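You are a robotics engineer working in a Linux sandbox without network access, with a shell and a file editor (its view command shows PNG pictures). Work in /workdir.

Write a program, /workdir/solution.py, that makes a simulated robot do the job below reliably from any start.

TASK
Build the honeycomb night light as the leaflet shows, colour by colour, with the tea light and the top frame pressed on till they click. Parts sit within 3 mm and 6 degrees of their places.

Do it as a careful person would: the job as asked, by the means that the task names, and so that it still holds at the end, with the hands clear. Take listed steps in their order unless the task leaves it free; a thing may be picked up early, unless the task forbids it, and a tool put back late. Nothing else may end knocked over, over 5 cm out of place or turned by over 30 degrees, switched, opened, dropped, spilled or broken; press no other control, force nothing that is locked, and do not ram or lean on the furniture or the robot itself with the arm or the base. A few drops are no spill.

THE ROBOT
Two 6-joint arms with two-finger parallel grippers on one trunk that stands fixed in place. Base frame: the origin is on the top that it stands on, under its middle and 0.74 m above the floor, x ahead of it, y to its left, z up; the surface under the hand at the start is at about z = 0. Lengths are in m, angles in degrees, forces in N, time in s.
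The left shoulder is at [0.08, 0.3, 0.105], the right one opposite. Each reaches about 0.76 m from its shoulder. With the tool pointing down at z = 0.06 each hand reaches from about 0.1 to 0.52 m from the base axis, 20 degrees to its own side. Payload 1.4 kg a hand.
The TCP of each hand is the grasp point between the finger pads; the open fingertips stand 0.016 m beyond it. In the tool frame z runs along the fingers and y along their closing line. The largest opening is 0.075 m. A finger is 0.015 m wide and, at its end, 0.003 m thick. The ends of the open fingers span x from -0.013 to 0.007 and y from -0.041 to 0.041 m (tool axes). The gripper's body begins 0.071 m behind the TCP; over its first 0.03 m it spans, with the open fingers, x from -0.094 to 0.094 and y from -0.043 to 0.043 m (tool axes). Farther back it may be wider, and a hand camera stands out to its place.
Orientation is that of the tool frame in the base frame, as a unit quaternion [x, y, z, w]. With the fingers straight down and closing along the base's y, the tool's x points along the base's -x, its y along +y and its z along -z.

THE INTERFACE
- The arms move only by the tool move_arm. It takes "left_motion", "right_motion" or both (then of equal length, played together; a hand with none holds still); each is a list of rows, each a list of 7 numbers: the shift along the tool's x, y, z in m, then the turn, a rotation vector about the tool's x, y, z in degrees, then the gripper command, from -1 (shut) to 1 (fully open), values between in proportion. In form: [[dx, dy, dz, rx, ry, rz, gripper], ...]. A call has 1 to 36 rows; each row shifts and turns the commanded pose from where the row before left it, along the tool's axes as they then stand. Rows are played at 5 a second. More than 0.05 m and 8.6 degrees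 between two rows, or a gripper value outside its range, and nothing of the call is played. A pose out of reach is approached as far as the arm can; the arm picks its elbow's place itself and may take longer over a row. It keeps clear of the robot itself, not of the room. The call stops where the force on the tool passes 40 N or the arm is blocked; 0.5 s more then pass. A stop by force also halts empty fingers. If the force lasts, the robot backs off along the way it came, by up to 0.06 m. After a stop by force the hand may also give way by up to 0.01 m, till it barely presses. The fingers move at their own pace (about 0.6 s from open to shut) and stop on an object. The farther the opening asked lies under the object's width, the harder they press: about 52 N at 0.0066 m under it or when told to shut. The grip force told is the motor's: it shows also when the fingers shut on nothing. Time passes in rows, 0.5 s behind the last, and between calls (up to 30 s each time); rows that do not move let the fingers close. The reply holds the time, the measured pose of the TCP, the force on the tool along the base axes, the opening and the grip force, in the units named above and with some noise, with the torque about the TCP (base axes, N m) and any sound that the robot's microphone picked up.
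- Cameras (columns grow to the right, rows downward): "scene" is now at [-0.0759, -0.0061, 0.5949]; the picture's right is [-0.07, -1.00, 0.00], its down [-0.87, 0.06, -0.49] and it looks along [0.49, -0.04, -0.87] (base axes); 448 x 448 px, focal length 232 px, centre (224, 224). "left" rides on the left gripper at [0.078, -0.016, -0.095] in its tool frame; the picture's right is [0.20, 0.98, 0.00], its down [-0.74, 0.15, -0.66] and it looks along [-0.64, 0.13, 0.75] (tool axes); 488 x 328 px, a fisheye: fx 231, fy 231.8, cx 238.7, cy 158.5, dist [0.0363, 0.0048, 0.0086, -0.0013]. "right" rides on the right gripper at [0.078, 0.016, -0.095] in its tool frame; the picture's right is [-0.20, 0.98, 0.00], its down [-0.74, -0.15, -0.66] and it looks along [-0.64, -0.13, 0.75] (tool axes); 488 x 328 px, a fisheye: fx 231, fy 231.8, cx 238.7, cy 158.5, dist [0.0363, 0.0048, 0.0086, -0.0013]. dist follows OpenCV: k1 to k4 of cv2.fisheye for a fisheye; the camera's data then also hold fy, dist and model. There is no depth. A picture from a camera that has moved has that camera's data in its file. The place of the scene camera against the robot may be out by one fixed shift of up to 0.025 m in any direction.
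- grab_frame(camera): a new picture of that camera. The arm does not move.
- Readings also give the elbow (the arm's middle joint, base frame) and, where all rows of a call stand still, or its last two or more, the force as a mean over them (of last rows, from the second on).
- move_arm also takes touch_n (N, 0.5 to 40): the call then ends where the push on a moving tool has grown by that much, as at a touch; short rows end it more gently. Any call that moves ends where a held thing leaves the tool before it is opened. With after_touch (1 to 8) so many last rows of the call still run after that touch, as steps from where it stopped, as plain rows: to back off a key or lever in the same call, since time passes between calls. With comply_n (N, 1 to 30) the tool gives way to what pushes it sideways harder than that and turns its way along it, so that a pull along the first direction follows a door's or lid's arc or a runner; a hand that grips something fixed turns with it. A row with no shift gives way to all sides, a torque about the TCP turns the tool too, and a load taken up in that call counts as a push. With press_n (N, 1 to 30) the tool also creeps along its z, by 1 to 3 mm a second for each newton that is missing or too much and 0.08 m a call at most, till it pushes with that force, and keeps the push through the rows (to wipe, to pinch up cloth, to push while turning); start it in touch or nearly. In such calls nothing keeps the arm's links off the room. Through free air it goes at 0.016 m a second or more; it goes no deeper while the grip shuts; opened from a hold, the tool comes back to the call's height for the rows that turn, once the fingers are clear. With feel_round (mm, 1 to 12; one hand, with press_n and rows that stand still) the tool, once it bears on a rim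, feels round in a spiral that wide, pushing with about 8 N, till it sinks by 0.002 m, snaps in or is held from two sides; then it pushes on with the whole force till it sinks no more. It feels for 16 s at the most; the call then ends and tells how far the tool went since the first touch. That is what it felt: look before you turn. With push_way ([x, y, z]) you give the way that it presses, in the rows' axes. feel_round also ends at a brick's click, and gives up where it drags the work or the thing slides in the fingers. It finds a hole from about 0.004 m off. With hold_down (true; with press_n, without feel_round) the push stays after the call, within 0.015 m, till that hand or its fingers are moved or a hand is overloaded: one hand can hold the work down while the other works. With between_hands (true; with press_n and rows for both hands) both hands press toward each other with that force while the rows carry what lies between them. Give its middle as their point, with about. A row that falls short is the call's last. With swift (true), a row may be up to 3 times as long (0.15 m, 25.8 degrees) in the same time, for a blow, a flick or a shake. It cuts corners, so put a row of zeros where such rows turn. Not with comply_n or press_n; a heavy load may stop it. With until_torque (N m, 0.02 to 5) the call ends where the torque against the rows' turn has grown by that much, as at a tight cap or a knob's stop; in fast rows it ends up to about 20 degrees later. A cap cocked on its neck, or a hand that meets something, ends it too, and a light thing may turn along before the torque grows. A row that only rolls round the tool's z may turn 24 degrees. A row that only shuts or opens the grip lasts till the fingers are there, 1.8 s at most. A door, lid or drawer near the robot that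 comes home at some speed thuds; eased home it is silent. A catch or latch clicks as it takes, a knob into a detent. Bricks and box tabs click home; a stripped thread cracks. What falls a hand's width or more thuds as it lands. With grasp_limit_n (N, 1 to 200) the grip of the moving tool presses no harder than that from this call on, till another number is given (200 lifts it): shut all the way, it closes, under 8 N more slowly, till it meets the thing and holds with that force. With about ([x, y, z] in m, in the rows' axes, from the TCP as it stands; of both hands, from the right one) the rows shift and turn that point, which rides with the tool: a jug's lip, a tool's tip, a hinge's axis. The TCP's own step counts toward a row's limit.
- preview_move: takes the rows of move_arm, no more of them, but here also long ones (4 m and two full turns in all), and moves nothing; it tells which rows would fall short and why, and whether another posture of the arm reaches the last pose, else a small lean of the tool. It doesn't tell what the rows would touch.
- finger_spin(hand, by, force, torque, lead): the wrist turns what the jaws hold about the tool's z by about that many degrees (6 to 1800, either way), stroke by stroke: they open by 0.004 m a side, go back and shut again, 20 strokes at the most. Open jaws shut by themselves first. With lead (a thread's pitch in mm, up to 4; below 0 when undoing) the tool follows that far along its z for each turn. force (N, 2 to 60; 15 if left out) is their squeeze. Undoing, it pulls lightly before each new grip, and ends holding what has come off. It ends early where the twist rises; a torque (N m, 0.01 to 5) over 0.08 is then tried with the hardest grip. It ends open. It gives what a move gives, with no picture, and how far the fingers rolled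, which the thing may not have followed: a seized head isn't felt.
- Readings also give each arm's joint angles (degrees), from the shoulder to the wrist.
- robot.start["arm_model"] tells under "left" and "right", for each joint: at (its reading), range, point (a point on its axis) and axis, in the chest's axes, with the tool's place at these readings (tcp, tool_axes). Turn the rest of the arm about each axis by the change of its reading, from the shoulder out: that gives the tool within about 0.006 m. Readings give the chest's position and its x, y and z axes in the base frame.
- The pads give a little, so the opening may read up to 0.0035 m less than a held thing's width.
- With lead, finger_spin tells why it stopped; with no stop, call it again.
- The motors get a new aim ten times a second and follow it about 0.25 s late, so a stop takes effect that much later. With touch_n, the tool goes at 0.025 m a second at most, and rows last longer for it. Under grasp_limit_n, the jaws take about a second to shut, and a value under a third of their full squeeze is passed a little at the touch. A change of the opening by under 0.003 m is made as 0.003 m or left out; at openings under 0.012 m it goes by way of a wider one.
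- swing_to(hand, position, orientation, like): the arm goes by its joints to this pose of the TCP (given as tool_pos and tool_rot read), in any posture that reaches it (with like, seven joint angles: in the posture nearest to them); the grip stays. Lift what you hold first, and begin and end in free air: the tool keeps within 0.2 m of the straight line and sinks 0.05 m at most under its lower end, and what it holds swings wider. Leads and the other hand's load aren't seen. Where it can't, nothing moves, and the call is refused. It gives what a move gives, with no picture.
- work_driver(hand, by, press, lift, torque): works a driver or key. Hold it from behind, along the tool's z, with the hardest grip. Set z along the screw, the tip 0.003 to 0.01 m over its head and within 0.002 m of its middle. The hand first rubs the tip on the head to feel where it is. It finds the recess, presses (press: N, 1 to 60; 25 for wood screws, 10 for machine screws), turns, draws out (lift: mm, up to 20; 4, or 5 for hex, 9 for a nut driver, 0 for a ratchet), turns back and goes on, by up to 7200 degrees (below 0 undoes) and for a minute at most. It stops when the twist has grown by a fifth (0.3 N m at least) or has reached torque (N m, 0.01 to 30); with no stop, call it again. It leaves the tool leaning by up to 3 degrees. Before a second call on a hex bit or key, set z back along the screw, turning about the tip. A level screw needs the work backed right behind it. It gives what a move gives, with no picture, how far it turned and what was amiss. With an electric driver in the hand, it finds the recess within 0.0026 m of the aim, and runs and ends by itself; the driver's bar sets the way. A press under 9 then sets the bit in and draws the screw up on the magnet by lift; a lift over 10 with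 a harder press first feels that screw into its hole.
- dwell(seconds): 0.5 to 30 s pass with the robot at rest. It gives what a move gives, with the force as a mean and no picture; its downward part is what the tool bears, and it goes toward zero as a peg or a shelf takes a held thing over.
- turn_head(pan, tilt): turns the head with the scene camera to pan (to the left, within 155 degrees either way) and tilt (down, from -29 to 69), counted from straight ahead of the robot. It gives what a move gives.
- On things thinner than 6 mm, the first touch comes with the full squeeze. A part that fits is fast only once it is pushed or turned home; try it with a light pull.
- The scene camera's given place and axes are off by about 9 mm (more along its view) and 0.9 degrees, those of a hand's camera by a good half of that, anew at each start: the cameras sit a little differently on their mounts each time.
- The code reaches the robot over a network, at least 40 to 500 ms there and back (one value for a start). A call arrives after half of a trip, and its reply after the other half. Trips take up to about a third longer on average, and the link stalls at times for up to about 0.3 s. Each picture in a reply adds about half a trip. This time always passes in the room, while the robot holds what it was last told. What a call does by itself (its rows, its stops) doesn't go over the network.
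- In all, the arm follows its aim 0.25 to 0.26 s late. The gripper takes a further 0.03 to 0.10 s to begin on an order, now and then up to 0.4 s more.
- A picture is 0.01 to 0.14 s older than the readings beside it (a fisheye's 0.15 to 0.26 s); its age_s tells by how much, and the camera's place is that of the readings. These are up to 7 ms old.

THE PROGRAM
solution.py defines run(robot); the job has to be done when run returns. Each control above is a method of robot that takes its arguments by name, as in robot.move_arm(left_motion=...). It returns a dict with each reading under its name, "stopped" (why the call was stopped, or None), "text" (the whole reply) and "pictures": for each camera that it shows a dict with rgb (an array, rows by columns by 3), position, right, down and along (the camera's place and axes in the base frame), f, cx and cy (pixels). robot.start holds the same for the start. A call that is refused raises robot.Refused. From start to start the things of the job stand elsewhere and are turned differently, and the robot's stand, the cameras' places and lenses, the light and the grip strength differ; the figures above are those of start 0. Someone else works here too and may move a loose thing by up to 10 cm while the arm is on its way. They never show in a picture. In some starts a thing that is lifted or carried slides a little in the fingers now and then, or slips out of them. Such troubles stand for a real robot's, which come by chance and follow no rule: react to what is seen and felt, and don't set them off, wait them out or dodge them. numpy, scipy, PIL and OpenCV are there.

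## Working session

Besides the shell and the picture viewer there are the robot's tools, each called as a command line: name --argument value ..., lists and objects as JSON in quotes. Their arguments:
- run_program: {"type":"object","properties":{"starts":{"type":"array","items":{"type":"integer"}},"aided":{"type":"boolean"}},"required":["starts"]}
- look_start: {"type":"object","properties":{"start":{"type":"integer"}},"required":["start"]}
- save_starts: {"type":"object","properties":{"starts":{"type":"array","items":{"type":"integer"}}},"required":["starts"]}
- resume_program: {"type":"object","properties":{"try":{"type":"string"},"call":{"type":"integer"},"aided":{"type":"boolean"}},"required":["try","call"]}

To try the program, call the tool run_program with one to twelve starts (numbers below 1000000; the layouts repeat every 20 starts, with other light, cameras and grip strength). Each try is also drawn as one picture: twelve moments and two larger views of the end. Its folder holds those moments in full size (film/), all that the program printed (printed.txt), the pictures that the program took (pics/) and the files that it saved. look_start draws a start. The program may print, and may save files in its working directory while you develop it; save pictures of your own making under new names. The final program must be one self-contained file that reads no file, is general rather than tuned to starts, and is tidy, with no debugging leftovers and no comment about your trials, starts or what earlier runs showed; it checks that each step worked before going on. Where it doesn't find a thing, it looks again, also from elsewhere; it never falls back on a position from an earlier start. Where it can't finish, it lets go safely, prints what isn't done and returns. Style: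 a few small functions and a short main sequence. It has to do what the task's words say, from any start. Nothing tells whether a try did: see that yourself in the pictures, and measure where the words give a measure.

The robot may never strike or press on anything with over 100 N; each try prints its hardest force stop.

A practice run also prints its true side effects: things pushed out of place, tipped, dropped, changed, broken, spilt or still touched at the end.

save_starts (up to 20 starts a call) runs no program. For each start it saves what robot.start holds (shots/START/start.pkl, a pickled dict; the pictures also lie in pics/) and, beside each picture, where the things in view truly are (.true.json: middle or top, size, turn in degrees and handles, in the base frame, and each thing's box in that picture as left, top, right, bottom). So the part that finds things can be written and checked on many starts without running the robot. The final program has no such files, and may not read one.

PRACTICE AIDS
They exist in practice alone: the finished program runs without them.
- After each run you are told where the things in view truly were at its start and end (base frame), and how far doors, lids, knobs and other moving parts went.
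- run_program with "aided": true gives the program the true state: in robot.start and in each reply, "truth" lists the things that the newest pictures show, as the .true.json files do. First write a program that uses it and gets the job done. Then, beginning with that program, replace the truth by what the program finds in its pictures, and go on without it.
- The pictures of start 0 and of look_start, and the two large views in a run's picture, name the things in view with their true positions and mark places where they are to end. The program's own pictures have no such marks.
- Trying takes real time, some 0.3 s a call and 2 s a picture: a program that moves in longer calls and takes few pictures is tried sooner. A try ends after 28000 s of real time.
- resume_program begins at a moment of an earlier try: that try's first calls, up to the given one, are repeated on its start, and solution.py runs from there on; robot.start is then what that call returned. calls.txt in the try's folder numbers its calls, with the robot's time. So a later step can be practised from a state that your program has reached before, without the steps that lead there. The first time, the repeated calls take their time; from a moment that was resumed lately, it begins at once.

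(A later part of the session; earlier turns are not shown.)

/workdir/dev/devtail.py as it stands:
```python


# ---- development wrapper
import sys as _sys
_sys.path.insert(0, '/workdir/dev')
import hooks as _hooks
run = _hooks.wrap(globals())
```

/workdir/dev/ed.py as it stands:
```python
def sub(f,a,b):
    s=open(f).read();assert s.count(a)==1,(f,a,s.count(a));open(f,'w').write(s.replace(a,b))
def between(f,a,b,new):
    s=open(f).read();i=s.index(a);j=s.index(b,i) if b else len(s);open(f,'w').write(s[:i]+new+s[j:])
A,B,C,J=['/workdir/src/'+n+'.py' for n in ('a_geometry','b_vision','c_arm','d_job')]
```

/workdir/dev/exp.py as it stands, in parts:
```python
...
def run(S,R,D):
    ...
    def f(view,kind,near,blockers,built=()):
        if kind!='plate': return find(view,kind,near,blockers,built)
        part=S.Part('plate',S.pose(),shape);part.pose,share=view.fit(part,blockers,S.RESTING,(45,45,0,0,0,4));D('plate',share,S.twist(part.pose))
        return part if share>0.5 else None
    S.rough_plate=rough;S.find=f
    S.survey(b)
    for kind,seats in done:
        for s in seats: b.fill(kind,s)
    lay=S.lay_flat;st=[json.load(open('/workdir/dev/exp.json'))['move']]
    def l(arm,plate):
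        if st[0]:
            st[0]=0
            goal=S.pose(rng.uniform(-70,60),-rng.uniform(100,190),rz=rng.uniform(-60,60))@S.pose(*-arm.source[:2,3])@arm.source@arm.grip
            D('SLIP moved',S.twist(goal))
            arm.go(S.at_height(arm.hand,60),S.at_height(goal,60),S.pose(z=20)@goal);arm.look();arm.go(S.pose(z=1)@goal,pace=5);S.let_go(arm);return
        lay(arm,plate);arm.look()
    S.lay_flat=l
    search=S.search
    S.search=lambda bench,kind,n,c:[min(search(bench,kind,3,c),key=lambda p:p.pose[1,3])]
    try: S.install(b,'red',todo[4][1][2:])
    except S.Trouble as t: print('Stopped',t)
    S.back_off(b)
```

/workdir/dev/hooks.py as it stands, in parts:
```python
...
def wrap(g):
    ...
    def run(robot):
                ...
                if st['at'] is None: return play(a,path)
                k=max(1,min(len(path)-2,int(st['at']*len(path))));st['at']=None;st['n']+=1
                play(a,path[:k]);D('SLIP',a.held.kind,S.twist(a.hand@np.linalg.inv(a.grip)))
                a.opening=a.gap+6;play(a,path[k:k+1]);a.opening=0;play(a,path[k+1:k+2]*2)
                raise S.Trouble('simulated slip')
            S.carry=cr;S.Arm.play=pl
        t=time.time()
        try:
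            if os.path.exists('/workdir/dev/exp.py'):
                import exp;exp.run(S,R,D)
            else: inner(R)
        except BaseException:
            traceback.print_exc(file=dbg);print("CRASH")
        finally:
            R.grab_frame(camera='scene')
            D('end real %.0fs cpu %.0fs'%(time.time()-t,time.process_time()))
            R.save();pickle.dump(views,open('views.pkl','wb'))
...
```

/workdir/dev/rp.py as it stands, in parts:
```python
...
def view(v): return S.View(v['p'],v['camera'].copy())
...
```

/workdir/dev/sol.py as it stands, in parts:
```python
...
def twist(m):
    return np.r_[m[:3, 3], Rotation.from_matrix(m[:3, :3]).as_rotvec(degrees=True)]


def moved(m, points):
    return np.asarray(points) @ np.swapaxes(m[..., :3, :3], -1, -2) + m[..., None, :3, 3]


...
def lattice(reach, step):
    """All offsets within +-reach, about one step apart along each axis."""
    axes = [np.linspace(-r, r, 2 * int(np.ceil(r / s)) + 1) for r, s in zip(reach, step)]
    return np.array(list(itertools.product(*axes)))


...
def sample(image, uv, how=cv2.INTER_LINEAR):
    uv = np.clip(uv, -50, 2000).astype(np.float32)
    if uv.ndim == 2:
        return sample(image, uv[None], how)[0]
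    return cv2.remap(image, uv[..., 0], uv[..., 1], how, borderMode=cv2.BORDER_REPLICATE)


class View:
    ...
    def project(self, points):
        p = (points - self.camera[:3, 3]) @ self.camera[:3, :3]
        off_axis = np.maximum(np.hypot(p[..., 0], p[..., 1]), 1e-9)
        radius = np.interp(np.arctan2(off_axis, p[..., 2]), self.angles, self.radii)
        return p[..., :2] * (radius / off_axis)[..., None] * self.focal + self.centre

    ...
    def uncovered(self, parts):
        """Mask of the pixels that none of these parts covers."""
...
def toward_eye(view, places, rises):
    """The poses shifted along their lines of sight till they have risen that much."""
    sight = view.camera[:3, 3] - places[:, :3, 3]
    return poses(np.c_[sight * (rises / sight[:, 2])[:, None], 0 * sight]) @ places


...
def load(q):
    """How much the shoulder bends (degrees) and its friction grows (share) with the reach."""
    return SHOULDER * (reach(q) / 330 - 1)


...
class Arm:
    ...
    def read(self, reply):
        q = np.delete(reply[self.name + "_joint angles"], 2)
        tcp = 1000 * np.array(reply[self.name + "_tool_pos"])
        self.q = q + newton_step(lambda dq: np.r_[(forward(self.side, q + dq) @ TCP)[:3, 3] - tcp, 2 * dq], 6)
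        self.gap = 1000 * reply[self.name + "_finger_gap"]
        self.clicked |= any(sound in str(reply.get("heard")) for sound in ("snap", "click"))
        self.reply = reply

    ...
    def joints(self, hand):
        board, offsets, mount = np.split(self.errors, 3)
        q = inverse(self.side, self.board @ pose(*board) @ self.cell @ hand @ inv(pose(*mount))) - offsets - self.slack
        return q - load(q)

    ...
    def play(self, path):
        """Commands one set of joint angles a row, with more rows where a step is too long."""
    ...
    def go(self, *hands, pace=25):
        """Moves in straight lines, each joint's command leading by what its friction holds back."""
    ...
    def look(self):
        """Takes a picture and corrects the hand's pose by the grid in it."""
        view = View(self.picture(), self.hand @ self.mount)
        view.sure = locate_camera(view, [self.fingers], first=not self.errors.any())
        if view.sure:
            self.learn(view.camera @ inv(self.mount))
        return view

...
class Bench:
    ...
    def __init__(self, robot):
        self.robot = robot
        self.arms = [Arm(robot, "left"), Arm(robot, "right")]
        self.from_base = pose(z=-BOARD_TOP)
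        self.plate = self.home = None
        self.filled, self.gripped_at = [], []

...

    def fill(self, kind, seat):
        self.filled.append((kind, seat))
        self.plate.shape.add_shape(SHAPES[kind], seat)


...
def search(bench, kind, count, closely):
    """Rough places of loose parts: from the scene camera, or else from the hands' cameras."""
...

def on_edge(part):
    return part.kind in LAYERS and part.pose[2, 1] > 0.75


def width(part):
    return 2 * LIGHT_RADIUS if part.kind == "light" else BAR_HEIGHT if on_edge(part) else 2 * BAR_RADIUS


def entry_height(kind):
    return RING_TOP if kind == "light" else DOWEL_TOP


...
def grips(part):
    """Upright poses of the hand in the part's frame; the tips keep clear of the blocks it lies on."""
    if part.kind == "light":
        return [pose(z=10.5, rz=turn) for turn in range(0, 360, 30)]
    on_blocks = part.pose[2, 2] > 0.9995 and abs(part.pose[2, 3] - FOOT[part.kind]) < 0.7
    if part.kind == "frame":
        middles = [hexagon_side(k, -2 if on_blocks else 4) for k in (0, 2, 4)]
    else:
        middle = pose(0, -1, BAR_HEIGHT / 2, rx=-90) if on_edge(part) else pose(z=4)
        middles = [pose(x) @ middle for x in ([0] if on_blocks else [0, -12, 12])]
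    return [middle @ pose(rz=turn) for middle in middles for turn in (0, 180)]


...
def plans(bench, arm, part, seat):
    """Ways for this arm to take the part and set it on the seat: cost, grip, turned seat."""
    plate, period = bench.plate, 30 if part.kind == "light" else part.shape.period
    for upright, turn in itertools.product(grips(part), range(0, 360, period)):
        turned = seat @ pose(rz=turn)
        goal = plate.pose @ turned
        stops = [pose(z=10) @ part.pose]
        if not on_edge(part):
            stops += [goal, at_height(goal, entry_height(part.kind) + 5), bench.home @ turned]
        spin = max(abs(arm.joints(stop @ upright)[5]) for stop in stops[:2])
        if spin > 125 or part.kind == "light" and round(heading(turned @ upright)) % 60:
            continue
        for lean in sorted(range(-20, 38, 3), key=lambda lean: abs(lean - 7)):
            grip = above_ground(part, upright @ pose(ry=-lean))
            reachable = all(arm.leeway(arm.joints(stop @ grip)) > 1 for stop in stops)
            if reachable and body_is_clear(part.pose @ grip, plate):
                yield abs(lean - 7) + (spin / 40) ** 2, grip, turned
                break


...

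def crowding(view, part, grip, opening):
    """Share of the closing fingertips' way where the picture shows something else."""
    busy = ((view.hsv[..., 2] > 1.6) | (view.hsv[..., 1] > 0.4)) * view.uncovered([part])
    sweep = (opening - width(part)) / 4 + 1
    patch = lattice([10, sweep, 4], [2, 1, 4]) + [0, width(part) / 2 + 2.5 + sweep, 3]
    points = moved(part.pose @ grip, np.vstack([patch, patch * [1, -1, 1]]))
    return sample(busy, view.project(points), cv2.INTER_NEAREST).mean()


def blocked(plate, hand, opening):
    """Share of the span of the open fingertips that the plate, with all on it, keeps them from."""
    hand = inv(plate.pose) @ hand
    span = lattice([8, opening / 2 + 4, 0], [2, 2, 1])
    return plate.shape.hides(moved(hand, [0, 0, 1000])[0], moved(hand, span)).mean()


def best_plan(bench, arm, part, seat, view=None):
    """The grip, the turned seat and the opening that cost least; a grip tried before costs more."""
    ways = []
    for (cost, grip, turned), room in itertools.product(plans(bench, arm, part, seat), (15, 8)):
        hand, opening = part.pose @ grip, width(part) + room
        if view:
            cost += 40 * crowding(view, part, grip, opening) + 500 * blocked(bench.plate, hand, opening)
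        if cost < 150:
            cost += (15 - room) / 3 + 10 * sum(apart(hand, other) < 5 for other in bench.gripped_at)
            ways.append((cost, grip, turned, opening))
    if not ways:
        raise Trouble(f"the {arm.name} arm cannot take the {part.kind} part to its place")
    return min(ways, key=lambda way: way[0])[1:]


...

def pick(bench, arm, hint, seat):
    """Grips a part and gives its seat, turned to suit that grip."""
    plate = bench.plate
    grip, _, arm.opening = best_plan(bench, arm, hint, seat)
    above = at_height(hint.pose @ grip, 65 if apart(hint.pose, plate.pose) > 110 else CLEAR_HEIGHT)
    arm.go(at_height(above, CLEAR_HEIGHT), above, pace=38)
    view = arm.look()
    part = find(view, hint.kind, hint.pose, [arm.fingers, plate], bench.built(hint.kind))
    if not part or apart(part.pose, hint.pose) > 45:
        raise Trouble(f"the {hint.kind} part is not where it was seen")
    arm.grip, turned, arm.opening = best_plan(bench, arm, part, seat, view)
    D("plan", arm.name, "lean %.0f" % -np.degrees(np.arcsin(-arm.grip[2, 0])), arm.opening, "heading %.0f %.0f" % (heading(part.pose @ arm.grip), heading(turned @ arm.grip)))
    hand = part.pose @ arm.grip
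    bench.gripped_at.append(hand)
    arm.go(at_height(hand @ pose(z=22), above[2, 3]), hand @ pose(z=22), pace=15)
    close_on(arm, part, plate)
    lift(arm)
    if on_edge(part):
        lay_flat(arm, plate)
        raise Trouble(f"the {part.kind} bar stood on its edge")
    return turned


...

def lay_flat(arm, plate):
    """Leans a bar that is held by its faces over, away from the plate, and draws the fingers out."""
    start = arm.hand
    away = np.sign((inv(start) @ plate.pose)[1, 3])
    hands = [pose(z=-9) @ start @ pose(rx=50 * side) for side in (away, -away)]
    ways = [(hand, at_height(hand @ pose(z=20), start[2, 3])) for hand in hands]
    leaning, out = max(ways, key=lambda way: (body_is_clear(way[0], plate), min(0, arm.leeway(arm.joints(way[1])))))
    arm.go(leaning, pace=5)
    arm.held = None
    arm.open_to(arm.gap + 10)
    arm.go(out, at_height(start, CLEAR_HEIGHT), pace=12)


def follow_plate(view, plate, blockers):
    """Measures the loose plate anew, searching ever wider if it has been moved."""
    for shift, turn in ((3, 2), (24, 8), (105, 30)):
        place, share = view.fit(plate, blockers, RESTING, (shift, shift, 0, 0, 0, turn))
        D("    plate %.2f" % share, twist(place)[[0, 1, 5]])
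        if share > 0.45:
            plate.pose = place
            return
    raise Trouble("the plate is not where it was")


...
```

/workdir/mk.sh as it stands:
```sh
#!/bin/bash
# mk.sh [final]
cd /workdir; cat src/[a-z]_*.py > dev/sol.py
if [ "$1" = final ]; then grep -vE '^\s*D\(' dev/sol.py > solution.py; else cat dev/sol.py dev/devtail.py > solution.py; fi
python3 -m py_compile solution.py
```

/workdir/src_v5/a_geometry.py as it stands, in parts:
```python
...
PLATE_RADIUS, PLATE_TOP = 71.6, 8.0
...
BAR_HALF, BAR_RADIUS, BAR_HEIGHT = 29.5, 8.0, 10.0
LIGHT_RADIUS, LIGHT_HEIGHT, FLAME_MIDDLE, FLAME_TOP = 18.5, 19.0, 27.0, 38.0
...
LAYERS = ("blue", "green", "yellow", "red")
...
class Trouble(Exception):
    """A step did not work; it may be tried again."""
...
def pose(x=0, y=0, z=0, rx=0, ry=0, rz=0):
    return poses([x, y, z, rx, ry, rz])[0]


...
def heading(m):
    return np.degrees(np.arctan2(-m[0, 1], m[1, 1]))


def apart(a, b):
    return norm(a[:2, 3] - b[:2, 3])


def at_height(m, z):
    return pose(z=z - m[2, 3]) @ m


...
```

resume_program --try "024_start113" --call 390 --aided true

```text
start 113: the program ran to its end; ended at 1017 s after 214 calls; force stops 0; side effects: none; picture: runs/027_start113/film.png
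truly, at the start (base frame, m): dowelled hexagon plate middle [0.356, -0.042, 0.051], turned -93.0 degrees; blue drilled bar middle [0.306, 0.136, 0.031], turned -3.0 degrees; blue drilled bar middle [0.402, -0.169, 0.031], turned -3.0 degrees; blue drilled bar middle [0.42, 0.231, 0.031], turned -3.0 degrees; green drilled bar middle [0.413, 0.081, 0.031], turned -3.0 degrees; green drilled bar middle [0.308, 0.186, 0.031], turned -3.0 degrees; green drilled bar middle [0.29, -0.214, 0.031], turned -3.0 degrees; yellow drilled bar middle [0.31, 0.236, 0.031], turned -3.0 degrees; yellow drilled bar middle [0.4, -0.219, 0.031], turned -3.0 degrees; yellow drilled bar middle [0.416, 0.131, 0.031], turned -3.0 degrees; red drilled bar middle [0.292, -0.164, 0.031], turned -3.0 degrees; red drilled bar middle [0.418, 0.181, 0.031], turned -3.0 degrees; red drilled bar middle [0.303, 0.086, 0.031], turned -3.0 degrees; battery tea light middle [0.351, 0.294, 0.038], turned -93.0 degrees; hexagon top frame middle [0.343, -0.329, 0.032], turned -93.0 degrees; black craft board middle [0.356, -0.042, 0.014], turned -93.0 degrees
truly, at the end (base frame, m): dowelled hexagon plate middle [0.354, -0.041, 0.051], turned -93.0 degrees; blue drilled bar middle [0.332, 0.001, 0.032], turned 27.0 degrees; blue drilled bar middle [0.401, -0.044, 0.032], turned 87.0 degrees; blue drilled bar middle [0.329, -0.082, 0.032], turned -32.0 degrees; green drilled bar middle [0.307, -0.039, 0.042], turned -93.0 degrees; green drilled bar middle [0.38, -0.002, 0.042], turned -33.0 degrees; green drilled bar middle [0.376, -0.083, 0.042], turned 27.0 degrees; yellow drilled bar middle [0.329, -0.081, 0.052], turned -32.0 degrees; yellow drilled bar middle [0.402, -0.044, 0.052], turned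 87.0 degrees; yellow drilled bar middle [0.333, 0.001, 0.052], turned 27.0 degrees; red drilled bar middle [0.308, -0.144, 0.027], turned 0.0 degrees; red drilled bar middle [0.418, 0.181, 0.031], turned -3.0 degrees; red drilled bar middle [0.307, -0.039, 0.062], turned -93.0 degrees; battery tea light middle [0.354, -0.041, 0.046], turned -159.0 degrees; hexagon top frame middle [0.343, -0.33, 0.032], turned -93.0 degrees
Stopped the red bar stood on its edge
```

```bash
cd /workdir; d=$(ls -d runs/0*_start113 | tail -1); echo $d; grep -v "track\|plate 0\.\|steer" $d/dbg.txt | cut -c1-170 | tail -32
```

```text
runs/027_start113
#129 measure red [ 31.82 215.04   7.00   0.00   0.00  -0.02] [(37, 95), (23, 75)]
#131 costs [[99]] 0 0
#131 TROUBLE the left arm cannot take the red part to its place
#132 scene red [(0.93, [34.0, 222.0]), (0.89, [-76.0, -122.0])]
#132 costs [[1.0]] 0 0
#134 measure red [ -70.61 -115.75    0.00    0.00   -0.00   -3.25] [(14, 45), (10, 39)]
#134 measure red [ -67.25 -113.85    3.27   89.26    0.21   -5.55] [(54, 100), (54, 100), (54, 100), (54, 100), (54, 100), (54, 100), (54, 100), (54, 100)]
#134 plan right lean 0 25.0 heading -3 30
#147   closed gap 9.5 [ 2.64  2.74  3.03  8.23 -7.11 -0.40]
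#149   lifted [  0.38   0.35  15.04]
#153 TROUBLE the red bar stood on its edge
#156 scene red [(0.93, [34.0, 222.0]), (0.91, [-76.0, -120.0])]
#156 costs [[1.0]] 0 0
#158 measure red [ -68.51 -115.20   -0.00    0.00    0.00   -2.04] [(15, 56), (13, 52)]
#158 measure red [ -65.29 -113.40    4.20   87.00   -1.01   -2.09] [(54, 100), (54, 100), (54, 100), (54, 100), (53, 100), (53, 100), (52, 100), (52, 100)]
#158 plan right lean 0 25.0 heading -2 30
#171   closed gap 9.5 [ 4.28  2.22  0.96  8.10 -2.42 -1.01]
#173   lifted [  0.28   0.23  13.93]
#177 TROUBLE the red bar stood on its edge
#180 scene red [(0.93, [34.0, 222.0]), (0.89, [-76.0, -120.0]), (0.25, [-16.0, 222.0])]
#182 measure red [ 31.78 215.03   7.00   0.00   0.00  -0.11] [(39, 93), (26, 75)]
#184 costs [[99]] 0 0
#184 TROUBLE the left arm cannot take the red part to its place
#185 scene red [(0.93, [34.0, 222.0]), (0.89, [-76.0, -120.0])]
#185 costs [[1.0]] 0 0
#187 measure red [ -65.51 -114.81   -0.00    0.00    0.00   -0.26] [(15, 55), (13, 50)]
#187 measure red [ -65.10 -113.14    3.10   85.93    4.07   -5.08] [(54, 100), (53, 100), (53, 100), (53, 100), (52, 100), (52, 100), (52, 100), (52, 100)]
#187 plan right lean 0 25.0 heading -0 30
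#205   closed gap 9.5 [ 1.06 -0.08 16.21  7.04  3.20 -1.04]
#207   lifted [  1.68   1.27  14.10]
#211 TROUBLE the red bar stood on its edge
#214 end real 647s cpu 44s
```

```bash
cd /workdir; PYTHONPATH=dev:$PYTHONPATH python3 - <<'E'
from ed import *
X='dev/exp.py'
sub(X,"        lay(arm,plate);arm.look()\n","""        play=arm.play
        def tell():
            import time;time.sleep(.3)
            r=R.grab_frame(camera=arm.name);bar=[x for x in r['truth'] if x['name'].startswith('red') and x['centre'][1]<-0.1]
            D('LAY hand',S.twist(arm.hand),'gap %.1f'%arm.gap,[(x['centre'],x['yaw'],x['tilt'],x['foot_top_z']) for x in bar])
        def pl(path): play(path);tell()
        tell();arm.play=pl
        try: lay(arm,plate)
        finally: del arm.play
        st.append(1)
        if len(st)>json.load(open('/workdir/dev/exp.json'))['most']: raise KeyError
""")
sub(X,"search(bench,kind,3,c)","search(bench,kind,3,False)")
E
echo '{"move":0,"most":1}' > dev/exp.json
```

```text
(no output)
```

resume_program --try "024_start113" --call 390 --aided true

```text
start 113: the program ran to its end; ended at 730 s after 55 calls; force stops 0; side effects: none; picture: runs/028_start113/film.png
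truly, at the start (base frame, m): dowelled hexagon plate middle [0.356, -0.042, 0.051], turned -93.0 degrees; blue drilled bar middle [0.306, 0.136, 0.031], turned -3.0 degrees; blue drilled bar middle [0.402, -0.169, 0.031], turned -3.0 degrees; blue drilled bar middle [0.42, 0.231, 0.031], turned -3.0 degrees; green drilled bar middle [0.413, 0.081, 0.031], turned -3.0 degrees; green drilled bar middle [0.308, 0.186, 0.031], turned -3.0 degrees; green drilled bar middle [0.29, -0.214, 0.031], turned -3.0 degrees; yellow drilled bar middle [0.31, 0.236, 0.031], turned -3.0 degrees; yellow drilled bar middle [0.4, -0.219, 0.031], turned -3.0 degrees; yellow drilled bar middle [0.416, 0.131, 0.031], turned -3.0 degrees; red drilled bar middle [0.292, -0.164, 0.031], turned -3.0 degrees; red drilled bar middle [0.418, 0.181, 0.031], turned -3.0 degrees; red drilled bar middle [0.303, 0.086, 0.031], turned -3.0 degrees; battery tea light middle [0.351, 0.294, 0.038], turned -93.0 degrees; hexagon top frame middle [0.343, -0.329, 0.032], turned -93.0 degrees; black craft board middle [0.356, -0.042, 0.014], turned -93.0 degrees
truly, at the end (base frame, m): dowelled hexagon plate middle [0.354, -0.041, 0.051], turned -93.0 degrees; blue drilled bar middle [0.332, 0.001, 0.032], turned 27.0 degrees; blue drilled bar middle [0.401, -0.044, 0.032], turned 87.0 degrees; blue drilled bar middle [0.329, -0.081, 0.032], turned -32.0 degrees; green drilled bar middle [0.307, -0.039, 0.042], turned -93.0 degrees; green drilled bar middle [0.38, -0.002, 0.042], turned -33.0 degrees; green drilled bar middle [0.376, -0.083, 0.042], turned 27.0 degrees; yellow drilled bar middle [0.329, -0.081, 0.052], turned -32.0 degrees; yellow drilled bar middle [0.402, -0.044, 0.052], turned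 87.0 degrees; yellow drilled bar middle [0.333, 0.001, 0.052], turned 27.0 degrees; red drilled bar middle [0.298, -0.147, 0.027], turned -17.0 degrees; red drilled bar middle [0.418, 0.181, 0.031], turned -3.0 degrees; red drilled bar middle [0.307, -0.039, 0.062], turned -93.0 degrees; battery tea light middle [0.354, -0.041, 0.046], turned -159.0 degrees; hexagon top frame middle [0.343, -0.329, 0.032], turned -93.0 degrees; black craft board middle [0.356, -0.042, 0.014], turned -93.0 degrees
CRASH
```

```bash
cd /workdir; d=$(ls -d runs/0*_start113 | tail -1); echo $d; grep -v "plate 0\.\|^  \|Traceb" $d/dbg.txt | cut -c1-190 | tail -24; ls $d/pics | grep png | tail -7
```

```text
runs/028_start113
#5 tips left [-2.74 -0.71  2.32] 0.27124361059040636
#7 tips right [ 4.92 -0.00 -7.21] 0.5331920005650267
#9 look left True jump [ 4.55  3.57  0.85]
#17 left errors [-13.17  11.77  -0.06   0.01   0.02   1.51   0.09  -0.83   0.69   2.62   1.27  -1.70  -2.10  -0.52   0.85   0.20   0.06  -0.19]
#21 look right True jump [-1.49 -5.47  4.67]
#29 right errors [ 3.25  6.94  0.12  0.00  0.06  0.48 -0.19 -0.74  0.05 -1.23 -0.03  0.15 -1.83  0.70  0.54 -0.33 -0.98  0.04]
#32 rough [379.48 -40.78   0.00   0.00  -0.00  -3.43] [379.43 -40.77   0.00   0.00  -0.00  -3.43]
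#33 scene red [(0.95, [36.0, 222.0]), (0.82, [-80.0, -116.0])]
#33 costs [[1.0]] 0 0
#35 measure red [ -75.17 -108.94    7.00    0.00    0.00  -19.80] [(20, 60), (15, 55)]
#35 measure red [ -68.64 -110.03    3.64   87.55  -12.07  -19.04] [(57, 100), (56, 100), (55, 100), (55, 100), (55, 100), (55, 100), (55, 100), (55, 100)]
#35 plan right lean 0 25.0 heading -20 30
#37     track 0.47 0.96 [ 4.35 -5.10  1.66 -6.17 -0.23 -1.28]
#39     track 0.40 0.92 [ 4.74 -6.09  2.19 -7.23 -0.07 -0.17]
#40     steer 1 [-0.51 -0.22 -0.78]
#45     track 0.50 0.91 [ 3.98 -3.53  0.43  0.01  0.41  2.63]
#45   closed gap 9.5 [ 2.55  2.25  1.16  7.61 -0.26 -0.28]
#47   lifted [  0.85   0.60  12.75]
#48 LAY hand [ -76.62 -112.81   18.22   -8.77   -2.74  -18.67] gap 9.5 [([0.298, -0.143, 0.041], -22.0, 98, [0.032, 0.05])]
#50 LAY hand [ -75.29 -114.32   10.48   40.42  -11.32  -15.81] gap 9.5 [([0.296, -0.15, 0.033], -18.0, 49, [0.023, 0.043])]
#52 LAY hand [ -75.31 -114.24   10.49   40.43  -11.31  -15.80] gap 19.2 [([0.298, -0.145, 0.027], -18.0, 90, [0.019, 0.035])]
#54 LAY hand [ -76.32 -112.05   90.41   -6.82   -4.22  -18.83] gap 19.2 [([0.298, -0.147, 0.027], -17.0, 90, [0.019, 0.035])]
KeyError
#55 end real 178s cpu 19s
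485_right.png
487_right.png
488_right.png
490_right.png
492_right.png
494_right.png
495_scene.png
```

```bash
cd /workdir; grep -n "def heading" -A12 src/a_geometry.py; PYTHONPATH=dev:$PYTHONPATH python3 - <<'E'
from ed import *
between(J,'def lay_flat(arm, plate):','def follow_plate(','''def topple(bench, arm, view, bar):
    """Pushes a bar that stands on its edge over with the shut fingertips, best away from the plate."""
    plate, middle = bench.plate, bar.pose @ pose(z=BAR_HEIGHT / 2, rx=-90)
    if apart(middle, plate.pose) > PLATE_RADIUS:
        middle = toward_eye(view, middle[None], BAR_RADIUS - middle[2:3, 3])[0]
    hands = [pose(*middle[:3, 3], rz=heading(middle) + turn) @ pose(z=4) for turn in (0, 180)]
    hand = min(hands, key=lambda hand: abs(arm.joints(hand)[5]))
    start, end = sorted((hand @ pose(0, side) for side in (15, -15)), key=lambda start:
                        apart(start, plate.pose) / 10 + 500 * blocked(plate, start, 3) + 10 * bench.tries_at(start))
    bench.touched.append(start)
    arm.opening = 3
    arm.go(at_height(start, arm.hand[2, 3]), pose(z=18) @ start, pace=15)
    arm.look()
    arm.go(start, pace=5)
    arm.go(end, at_height(end, arm.hand[2, 3] + 18), pace=5)


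''')
between(J,'def on_edge(part):','def entry_height(','''def width(part):
    return 2 * (LIGHT_RADIUS if part.kind == "light" else BAR_RADIUS)


''')
sub(J,'''        middle = pose(0, -1, BAR_HEIGHT / 2, rx=-90) if on_edge(part) else pose(z=4)
        middles = [pose(x) @ middle for x in ([0] if on_blocks else [0, -12, 12])]''','''        middles = [pose(x, 0, 4) for x in ([0] if on_blocks else [0, -12, 12])]''')
sub(J,'''        stops = [pose(z=10) @ part.pose]
        if not on_edge(part):
            stops += [goal, at_height(goal, entry_height(part.kind) + 5), bench.home @ turned]
''','''        stops = [pose(z=10) @ part.pose, goal, at_height(goal, entry_height(part.kind) + 5), bench.home @ turned]
''')
sub(J,'''    if on_edge(part):
        lay_flat(arm, plate)
        raise Trouble(f"the {part.kind} bar stood on its edge")
''','')
sub(J,'''    arm.grip, turned, arm.opening = best_plan(bench, arm, part, seat, view)
''','''    if part.kind in LAYERS and part.pose[2, 1] > 0.75:
        topple(bench, arm, view, part)
        raise Trouble(f"the {part.kind} bar stood on its edge")
    arm.grip, turned, arm.opening = best_plan(bench, arm, part, seat, view)
''')
sub(J,"10 * sum(apart(hand, other) < 5 for other in bench.gripped_at)","10 * bench.tries_at(hand)")
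sub(J,"    bench.gripped_at.append(hand)","    bench.touched.append(hand)")
sub(J,"self.filled, self.gripped_at = [], []","self.filled, self.touched = [], []")
sub(J,'''    def fill(self, kind, seat):''','''    def tries_at(self, hand):
        return sum(apart(hand, other) < 5 for other in self.touched)

    def fill(self, kind, seat):''')
X='dev/exp.py'
between(X,"    lay=S.lay_flat","        play=arm.play","""    lay=S.topple;st=[0]
    def l(bench,arm,view,bar):
""")
sub(X,"lay(arm,plate)","lay(bench,arm,view,bar)")
sub(X,"S.lay_flat=l","S.topple=l")
E
grep -n "on_edge\|gripped_at" src/*.py; echo '{"most":3}' > dev/exp.json; ./mk.sh
```

```text
57:def heading(m):
58-    return np.degrees(np.arctan2(-m[0, 1], m[1, 1]))
59-
60-
61-def apart(a, b):
62-    return norm(a[:2, 3] - b[:2, 3])
63-
64-
65-def at_height(m, z):
66-    return pose(z=z - m[2, 3]) @ m
67-
68-
69-def unit(vectors):
```

resume_program --try "024_start113" --call 390 --aided true

```text
start 113: the program ran to its end; ended at 793 s after 96 calls; force stops 0; side effects: none; picture: runs/029_start113/film.png
truly, at the start (base frame, m): dowelled hexagon plate middle [0.356, -0.042, 0.051], turned -93.0 degrees; blue drilled bar middle [0.306, 0.136, 0.031], turned -3.0 degrees; blue drilled bar middle [0.402, -0.169, 0.031], turned -3.0 degrees; blue drilled bar middle [0.42, 0.231, 0.031], turned -3.0 degrees; green drilled bar middle [0.413, 0.081, 0.031], turned -3.0 degrees; green drilled bar middle [0.308, 0.186, 0.031], turned -3.0 degrees; green drilled bar middle [0.29, -0.214, 0.031], turned -3.0 degrees; yellow drilled bar middle [0.31, 0.236, 0.031], turned -3.0 degrees; yellow drilled bar middle [0.4, -0.219, 0.031], turned -3.0 degrees; yellow drilled bar middle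 [0.416, 0.131, 0.031], turned -3.0 degrees; red drilled bar middle [0.292, -0.164, 0.031], turned -3.0 degrees; red drilled bar middle [0.418, 0.181, 0.031], turned -3.0 degrees; red drilled bar middle [0.303, 0.086, 0.031], turned -3.0 degrees; battery tea light middle [0.351, 0.294, 0.038], turned -93.0 degrees; hexagon top frame middle [0.343, -0.329, 0.032], turned -93.0 degrees; black craft board middle [0.356, -0.042, 0.014], turned -93.0 degrees
truly, at the end (base frame, m): dowelled hexagon plate middle [0.354, -0.042, 0.051], turned -93.0 degrees; blue drilled bar middle [0.332, 0.0, 0.032], turned 27.0 degrees; blue drilled bar middle [0.401, -0.044, 0.032], turned 87.0 degrees; green drilled bar middle [0.307, -0.039, 0.042], turned -93.0 degrees; green drilled bar middle [0.38, -0.002, 0.042], turned -33.0 degrees; green drilled bar middle [0.375, -0.084, 0.042], turned 27.0 degrees; yellow drilled bar middle [0.328, -0.081, 0.052], turned -33.0 degrees; yellow drilled bar middle [0.401, -0.044, 0.052], turned 87.0 degrees; yellow drilled bar middle [0.332, 0.001, 0.052], turned 27.0 degrees; red drilled bar middle [0.375, -0.084, 0.062], turned 27.0 degrees; red drilled bar middle [0.418, 0.181, 0.031], turned -3.0 degrees; red drilled bar middle [0.307, -0.039, 0.062], turned -93.0 degrees; battery tea light middle [0.354, -0.042, 0.046], turned -159.0 degrees; hexagon top frame middle [0.343, -0.329, 0.032], turned -93.0 degrees
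```

```bash
cd /workdir; d=$(ls -d runs/0*_start113 | tail -1); echo $d; grep  "LAY\|TROUBLE\|measure red\|seated\|Error" $d/dbg.txt | cut -c1-150 | tail -24
```

```text
runs/029_start113
#35 measure red [ -73.37 -116.49   -0.00    0.00    0.00  -19.93] [(5, 33), (5, 32)]
#35 measure red [ -69.78 -109.55    4.12   87.37  -13.12  -17.97] [(55, 100), (55, 100), (54, 100), (54, 100), (54, 100), (54, 100), (54, 100), (54, 1
#36 LAY hand [ -79.54 -115.41   66.36   -1.29   -7.07  -18.40] gap 30.8 [([0.298, -0.142, 0.027], -22.0, 90, [0.019, 0.035])]
#38 LAY hand [-68.19 -99.07  30.87   0.02  -0.14 -19.64] gap 3.5 [([0.298, -0.142, 0.027], -22.0, 90, [0.019, 0.035])]
#41 LAY hand [-66.77 -98.23  12.83   0.14  -0.42 -19.84] gap 3.5 [([0.298, -0.142, 0.027], -22.0, 90, [0.019, 0.035])]
#43 LAY hand [ -79.99 -124.69   31.68    0.63    0.66  -19.80] gap 3.5 [([0.294, -0.144, 0.027], -5.0, 90, [0.019, 0.035])]
#43 TROUBLE the red bar stood on its edge
#50 measure red [ -77.08 -112.67   -0.00    0.00   -0.00   -2.46] [(16, 55), (11, 46)]
#50 measure red [ -72.71 -110.87    4.15   87.86   -1.53   -2.32] [(55, 100), (53, 100), (53, 100), (53, 100), (53, 100), (53, 100), (53, 100), (53, 1
#51 LAY hand [ -85.80 -116.72   65.62    0.14   -6.86   -0.11] gap 30.4 [([0.294, -0.144, 0.027], -5.0, 90, [0.019, 0.035])]
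#53 LAY hand [-73.20 -98.92  31.34  -0.04  -0.36  -2.65] gap 3.2 [([0.294, -0.144, 0.027], -5.0, 90, [0.019, 0.035])]
#56 LAY hand [ -73.67 -100.32   12.78   -0.04   -0.55   -2.23] gap 3.2 [([0.294, -0.144, 0.027], -5.0, 90, [0.019, 0.035])]
#58 LAY hand [ -77.37 -128.09   30.29    0.43    0.48   -2.25] gap 3.2 [([0.293, -0.157, 0.031], -3.0, 0, [0.026, 0.036])]
#58 TROUBLE the red bar stood on its edge
#65 measure red [ -77.61 -127.86    7.00   -0.00    0.00   -0.03] [(47, 96), (17, 58)]
#93   seated 0.92 [ 0.00  0.06 -0.48 -0.96 -0.12  0.02] [-0.30 -0.63 -0.29]
```

```bash
cd /workdir; PYTHONPATH=dev:$PYTHONPATH python3 - <<'E'
from ed import *
sub(J,"rz=heading(middle) + turn) @ pose(z=4) for","rz=heading(middle) + turn) @ pose(z=2) for")
sub(J,'''    arm.go(start, pace=5)
    arm.go(end, at_height(end, arm.hand[2, 3] + 18), pace=5)
''','''    for stop in (start, end, pose(z=18) @ hand):
        arm.go(stop, pace=5)
''')
X='dev/exp.py'
sub(X,"        play=arm.play\n","        if len(st)==1 and json.load(open('/workdir/dev/exp.json')).get('other'): bench.touched+=[S.pose(-78+i,-125+j) for i in (-4,0,4) for j in (-4,0,4)]\n        play=arm.play\n")
E
echo '{"most":3,"other":1}' > dev/exp.json; ./mk.sh
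```

```text
(no output)
```

resume_program --try "024_start113" --call 390 --aided true

```text
start 113: the program ran to its end; ended at 790 s after 87 calls; force stops 0; side effects: none; picture: runs/030_start113/film.png
truly, at the start (base frame, m): dowelled hexagon plate middle [0.356, -0.042, 0.051], turned -93.0 degrees; blue drilled bar middle [0.306, 0.136, 0.031], turned -3.0 degrees; blue drilled bar middle [0.402, -0.169, 0.031], turned -3.0 degrees; blue drilled bar middle [0.42, 0.231, 0.031], turned -3.0 degrees; green drilled bar middle [0.413, 0.081, 0.031], turned -3.0 degrees; green drilled bar middle [0.308, 0.186, 0.031], turned -3.0 degrees; green drilled bar middle [0.29, -0.214, 0.031], turned -3.0 degrees; yellow drilled bar middle [0.31, 0.236, 0.031], turned -3.0 degrees; yellow drilled bar middle [0.4, -0.219, 0.031], turned -3.0 degrees; yellow drilled bar middle [0.416, 0.131, 0.031], turned -3.0 degrees; red drilled bar middle [0.292, -0.164, 0.031], turned -3.0 degrees; red drilled bar middle [0.418, 0.181, 0.031], turned -3.0 degrees; red drilled bar middle [0.303, 0.086, 0.031], turned -3.0 degrees; battery tea light middle [0.351, 0.294, 0.038], turned -93.0 degrees; hexagon top frame middle [0.343, -0.329, 0.032], turned -93.0 degrees; black craft board middle [0.356, -0.042, 0.014], turned -93.0 degrees
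truly, at the end (base frame, m): dowelled hexagon plate middle [0.354, -0.041, 0.051], turned -93.0 degrees; blue drilled bar middle [0.332, 0.001, 0.032], turned 27.0 degrees; blue drilled bar middle [0.401, -0.044, 0.032], turned 87.0 degrees; blue drilled bar middle [0.329, -0.082, 0.032], turned -32.0 degrees; green drilled bar middle [0.307, -0.039, 0.042], turned -93.0 degrees; green drilled bar middle [0.38, -0.002, 0.042], turned -33.0 degrees; green drilled bar middle [0.376, -0.083, 0.042], turned 27.0 degrees; yellow drilled bar middle [0.329, -0.081, 0.052], turned -32.0 degrees; yellow drilled bar middle [0.402, -0.044, 0.052], turned 87.0 degrees; yellow drilled bar middle [0.333, 0.001, 0.052], turned 27.0 degrees; red drilled bar middle [0.296, -0.151, 0.028], turned -4.0 degrees; red drilled bar middle [0.418, 0.181, 0.031], turned -3.0 degrees; red drilled bar middle [0.307, -0.039, 0.062], turned -93.0 degrees; battery tea light middle [0.354, -0.041, 0.046], turned -159.0 degrees; hexagon top frame middle [0.343, -0.329, 0.032], turned -93.0 degrees; black craft board middle [0.356, -0.042, 0.014], turned -93.0 degrees
CRASH
```

```bash
cd /workdir; d=$(ls -d runs/0*_start113 | tail -1); echo $d; grep  "LAY\|TROUBLE\|seated\|Error" $d/dbg.txt | cut -c1-150 | tail -24
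```

```text
runs/030_start113
#36 LAY hand [ -79.39 -115.21   65.86   -1.41   -7.14  -18.24] gap 30.8 [([0.298, -0.142, 0.027], -22.0, 90, [0.019, 0.035])]
#38 LAY hand [-67.18 -98.83  28.93   0.01  -0.38 -19.43] gap 3.5 [([0.298, -0.142, 0.027], -22.0, 90, [0.019, 0.035])]
#41 LAY hand [-66.30 -99.01  10.66   0.13  -0.56 -19.78] gap 3.5 [([0.298, -0.142, 0.027], -22.0, 90, [0.019, 0.035])]
#43 LAY hand [ -70.87 -112.11   13.75    3.83   -0.83  -19.72] gap 3.5 [([0.295, -0.152, 0.029], -3.0, 61, [0.019, 0.038])]
#45 LAY hand [ -71.90 -113.17   28.59    0.10   -0.13  -20.04] gap 3.5 [([0.295, -0.147, 0.027], -3.0, 90, [0.019, 0.035])]
#45 TROUBLE the red bar stood on its edge
#53 LAY hand [ -85.04 -120.12   66.15    0.01   -6.96   -0.11] gap 30.4 [([0.295, -0.147, 0.027], -3.0, 90, [0.019, 0.035])]
#55 LAY hand [ -72.25 -103.06   28.81    0.05   -0.49   -1.46] gap 3.2 [([0.295, -0.147, 0.027], -3.0, 90, [0.019, 0.035])]
#58 LAY hand [ -72.08 -102.82   11.80    0.33   -0.53   -0.68] gap 3.2 [([0.295, -0.147, 0.027], -3.0, 90, [0.019, 0.035])]
#60 LAY hand [ -72.37 -115.36   14.43    3.92   -0.76   -0.89] gap 2.8 [([0.295, -0.152, 0.029], -3.0, 66, [0.019, 0.038])]
#62 LAY hand [ -74.21 -118.46   28.84    0.25   -0.16   -1.16] gap 3.2 [([0.295, -0.151, 0.028], -3.0, 48, [0.019, 0.038])]
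#62 TROUBLE the red bar stood on its edge
#69 TROUBLE the right arm cannot take the red part to its place
#77 LAY hand [ -82.52 -123.16   65.33    0.01   -7.13    0.14] gap 31.1 [([0.295, -0.151, 0.028], -3.0, 48, [0.019, 0.038])]
#79 LAY hand [ -65.34 -105.09   28.95    0.03   -0.31   -0.22] gap 2.4 [([0.295, -0.151, 0.028], -3.0, 48, [0.019, 0.038])]
#82 LAY hand [ -64.85 -105.05   10.60    0.09   -0.58   -0.82] gap 2.4 [([0.295, -0.151, 0.028], -3.0, 48, [0.019, 0.038])]
#84 LAY hand [ -64.54 -115.10   12.90    4.71   -0.77   -0.39] gap 2.1 [([0.295, -0.152, 0.029], -3.0, 61, [0.02, 0.039])]
#86 LAY hand [ -67.05 -120.14   29.08    0.21   -0.15   -0.62] gap 2.4 [([0.296, -0.151, 0.028], -4.0, 51, [0.019, 0.038])]
    if len(st)>json.load(open('/workdir/dev/exp.json'))['most']: raise KeyError
KeyError
```

```bash
cd /workdir; PYTHONPATH=dev:$PYTHONPATH python3 - <<'E'
from ed import *
between(J,'def topple(','def follow_plate(','''def shove(bench, arm, view, bar):
    """Pushes a bar toward its freer side with the shut fingertips, so that it comes to lie flat."""
    def cost(side):
        start, landing = hand @ pose(0, -side), moved(hand @ pose(0, side, -6), lattice([36, 7, 0], [2, 1, 1]))
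        return 100 * crowding(view, bar, landing) + 500 * blocked(bench.plate, start, 3) + 10 * bench.tries_at(start)

    middle = bar.pose @ pose(z=BAR_HEIGHT / 2)
    turn = np.degrees(np.arctan2(middle[1, 0], middle[0, 0]))
    hands = [pose(*middle[:2, 3], max(middle[2, 3], 7) + 1, rz=turn + half) for half in (0, 180)]
    hand = min(hands, key=lambda hand: abs(arm.joints(hand)[5]))
    side = min((17, -17), key=cost)
    start, arm.opening = hand @ pose(0, -side), 3
    D("shove", cost(side), cost(-side), twist(start))
    bench.touched.append(start)
    arm.go(at_height(start, arm.hand[2, 3]), pose(z=18) @ start, pace=15)
    arm.look()
    for stop in (start, hand @ pose(0, 0.6 * side), pose(z=18) @ hand):
        arm.go(stop, pace=5)


''')
between(J,'def crowding(','def blocked(','''def crowding(view, part, points):
    """Share of the points where the picture shows something other than the part and the board."""
    busy = ((view.hsv[..., 2] > 1.6) | (view.hsv[..., 1] > 0.4)) * view.uncovered([part])
    return sample(busy, view.project(points), cv2.INTER_NEAREST).mean()


def closing_way(part, hand, opening):
    """Points that the fingertips sweep as they shut on the part."""
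    sweep = (opening - width(part)) / 4 + 1
    patch = lattice([10, sweep, 4], [2, 1, 4]) + [0, width(part) / 2 + 2.5 + sweep, 3]
    return moved(hand, np.vstack([patch, patch * [1, -1, 1]]))


''')
sub(J,'''            cost += 40 * crowding(view, part, grip, opening) + 500 * blocked(bench.plate, hand, opening)
''','''            cost += 40 * crowding(view, part, closing_way(part, hand, opening))
            cost += 500 * blocked(bench.plate, hand, opening)
''')
sub(J,'''    if part.kind in LAYERS and part.pose[2, 1] > 0.75:
        topple(bench, arm, view, part)
        raise Trouble(f"the {part.kind} bar stood on its edge")
''','''    if part.kind in LAYERS and lies_badly(bench, part):
        shove(bench, arm, view, part)
        raise Trouble(f"the {part.kind} bar does not lie flat and free")
''')
sub(J,'''def pick(bench, arm, hint, seat):''','''def lies_badly(bench, bar):
    """Whether a bar stands on its edge or, off the plate, leans or has been missed twice."""
    roll = abs(bar.pose[2, 1])
    missed = sum(apart(bar.pose, hand) < 15 for hand in bench.touched[-2:]) == 2
    return roll > 0.75 or (roll > 0.4 or missed) and apart(bar.pose, bench.plate.pose) > PLATE_RADIUS


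def pick(bench, arm, hint, seat):''')
X='dev/exp.py'
s=open(X).read().replace('S.topple','S.shove');open(X,'w').write(s)
E
echo '{"most":3}' > dev/exp.json; ./mk.sh; grep -B8 -A14 "held thing left" runs/025_start133/dbg.txt | grep -v "track\|steer" | cut -c1-170
```

```text
#145 costs [[7.0]] 0 0
#147 measure blue [  52.04 -134.99    7.00   -0.00    0.00   -0.05] [(45, 95), (17, 58)]
#147 plan right lean 13 31.0 heading -0 90
#153   closed gap 14.9 [ 1.44  0.33  0.95  0.11 -0.32 -0.22]
#154 TEXT 274.1 ['stopped in row 5 (right hand): the held thing left the tool; the commanded pose is now the measured one']
#154 TROUBLE the right arm stopped: stopped in row 5 (right hand): the held thing left the tool; the commanded pose is now the measured one
#159 scene blue [(0.99, [52.0, -138.0])]
#159 costs [[7.0]] 0 0
#161 measure blue [  54.55 -134.07    7.00   -0.00    0.00   -0.22] [(50, 100), (17, 58)]
#161 plan right lean 13 31.0 heading -0 90
#169   closed gap 14.9 [-1.27  0.38 -0.19  0.20  0.48 -0.11]
#171   lifted [  0.31   0.17  13.21]
#171 TROUBLE the right arm cannot reach that far
#180     plate 0.90 [-1.37 -9.07  0.07]
#180   seated 0.41 [ 0.02  0.01 25.09  0.02 -0.02 -0.03] [-1.17  0.62  0.07]
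#183 scene blue [(0.98, [52.0, -138.0])]
```

resume_program --try "024_start113" --call 390 --aided true

```text
start 113: the program ran to its end; ended at 771 s after 80 calls; force stops 0; side effects: none; picture: runs/031_start113/film.png
truly, at the start (base frame, m): dowelled hexagon plate middle [0.356, -0.042, 0.051], turned -93.0 degrees; blue drilled bar middle [0.306, 0.136, 0.031], turned -3.0 degrees; blue drilled bar middle [0.402, -0.169, 0.031], turned -3.0 degrees; blue drilled bar middle [0.42, 0.231, 0.031], turned -3.0 degrees; green drilled bar middle [0.413, 0.081, 0.031], turned -3.0 degrees; green drilled bar middle [0.308, 0.186, 0.031], turned -3.0 degrees; green drilled bar middle [0.29, -0.214, 0.031], turned -3.0 degrees; yellow drilled bar middle [0.31, 0.236, 0.031], turned -3.0 degrees; yellow drilled bar middle [0.4, -0.219, 0.031], turned -3.0 degrees; yellow drilled bar middle [0.416, 0.131, 0.031], turned -3.0 degrees; red drilled bar middle [0.292, -0.164, 0.031], turned -3.0 degrees; red drilled bar middle [0.418, 0.181, 0.031], turned -3.0 degrees; red drilled bar middle [0.303, 0.086, 0.031], turned -3.0 degrees; battery tea light middle [0.351, 0.294, 0.038], turned -93.0 degrees; hexagon top frame middle [0.343, -0.329, 0.032], turned -93.0 degrees; black craft board middle [0.356, -0.042, 0.014], turned -93.0 degrees
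truly, at the end (base frame, m): dowelled hexagon plate middle [0.357, -0.054, 0.051], turned -83.0 degrees; blue drilled bar middle [0.329, -0.016, 0.032], turned 36.0 degrees; blue drilled bar middle [0.404, -0.049, 0.032], turned 97.0 degrees; blue drilled bar middle [0.338, -0.098, 0.032], turned -23.0 degrees; green drilled bar middle [0.31, -0.06, 0.042], turned -83.0 degrees; green drilled bar middle [0.376, -0.011, 0.042], turned -23.0 degrees; green drilled bar middle [0.385, -0.092, 0.042], turned 37.0 degrees; yellow drilled bar middle [0.338, -0.098, 0.052], turned -23.0 degrees; yellow drilled bar middle [0.404, -0.049, 0.052], turned 97.0 degrees; yellow drilled bar middle [0.329, -0.016, 0.052], turned 37.0 degrees; red drilled bar middle [0.309, -0.11, 0.027], turned -19.0 degrees; red drilled bar middle [0.418, 0.181, 0.031], turned -3.0 degrees; red drilled bar middle [0.31, -0.06, 0.062], turned -84.0 degrees; battery tea light middle [0.357, -0.054, 0.046], turned -150.0 degrees; hexagon top frame middle [0.343, -0.329, 0.032], turned -93.0 degrees; black craft board middle [0.356, -0.042, 0.014], turned -93.0 degrees
CRASH
```

```bash
cd /workdir; d=$(ls -d runs/0*_start113 | tail -1); echo $d; grep  "LAY\|TROUBLE\|seated\|Error\|shove" $d/dbg.txt | cut -c1-150 | tail -24
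```

```text
runs/031_start113
#36 LAY hand [ -81.82 -113.41   65.21   -1.44   -7.10  -18.29] gap 30.8 [([0.298, -0.142, 0.027], -22.0, 90, [0.019, 0.035])]
#36 shove 0.0 17.117117117117118 [ -74.85 -131.11    8.00    0.00    0.00  -19.61]
#38 LAY hand [ -74.01 -131.03   27.21   -0.04   -0.30  -19.44] gap 3.5 [([0.298, -0.142, 0.027], -22.0, 90, [0.019, 0.035])]
#41 LAY hand [ -72.40 -130.59    8.90    0.25   -0.50  -19.71] gap 3.5 [([0.298, -0.142, 0.027], -22.0, 90, [0.019, 0.035])]
#43 LAY hand [ -64.92 -106.39    9.62   -0.04   -0.00  -20.03] gap 3.5 [([0.305, -0.124, 0.027], -17.0, 90, [0.019, 0.035])]
#45 LAY hand [ -68.70 -114.86   26.36   -0.23    0.10  -19.53] gap 3.5 [([0.305, -0.124, 0.027], -17.0, 90, [0.019, 0.035])]
#45 TROUBLE the red bar does not lie flat and free
#53 LAY hand [-77.45 -94.09  91.07  -1.33  -6.86 -18.17] gap 30.4 [([0.305, -0.124, 0.027], -17.0, 90, [0.019, 0.035])]
#53 shove 0.0 0.0 [ -67.85 -113.89    8.00    0.00    0.00  -14.72]
#55 LAY hand [ -66.63 -114.77   26.89    0.07   -0.24  -14.81] gap 3.2 [([0.305, -0.124, 0.027], -17.0, 90, [0.019, 0.035])]
#58 LAY hand [ -65.99 -113.51    8.62    0.07   -0.28  -15.05] gap 3.2 [([0.305, -0.124, 0.027], -17.0, 90, [0.019, 0.035])]
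#60 LAY hand [-60.53 -88.35   8.79   0.04  -0.11 -15.04] gap 3.2 [([0.309, -0.107, 0.027], -13.0, 90, [0.019, 0.035])]
#62 LAY hand [-63.76 -96.63  25.68  -0.15   0.17 -14.63] gap 3.2 [([0.309, -0.107, 0.027], -13.0, 90, [0.019, 0.035])]
#62 TROUBLE the red bar does not lie flat and free
#70 LAY hand [-72.54 -76.00  90.75  -0.84  -6.56 -11.99] gap 31.1 [([0.309, -0.107, 0.027], -13.0, 90, [0.019, 0.035])]
#70 shove 0.0 29.90990990990991 [-56.42 -62.65   8.00   0.00   0.00 -11.54]
#72 LAY hand [-62.22 -61.56  33.05   0.44   1.38 -11.23] gap 2.4 [([0.309, -0.107, 0.027], -13.0, 90, [0.019, 0.035])]
#75 LAY hand [-66.19 -60.56  27.24   0.69   1.65 -11.23] gap 2.4 [([0.309, -0.107, 0.027], -13.0, 90, [0.019, 0.035])]
#77 LAY hand [-61.09 -80.51  18.77   2.12  -0.61 -10.72] gap 2.4 [([0.309, -0.11, 0.027], -19.0, 90, [0.019, 0.035])]
#79 LAY hand [-59.53 -79.39  25.99   0.21  -0.09 -11.81] gap 2.4 [([0.309, -0.11, 0.027], -19.0, 90, [0.019, 0.035])]
    shove(bench, arm, view, part)
    if len(st)>json.load(open('/workdir/dev/exp.json'))['most']: raise KeyError
KeyError
```

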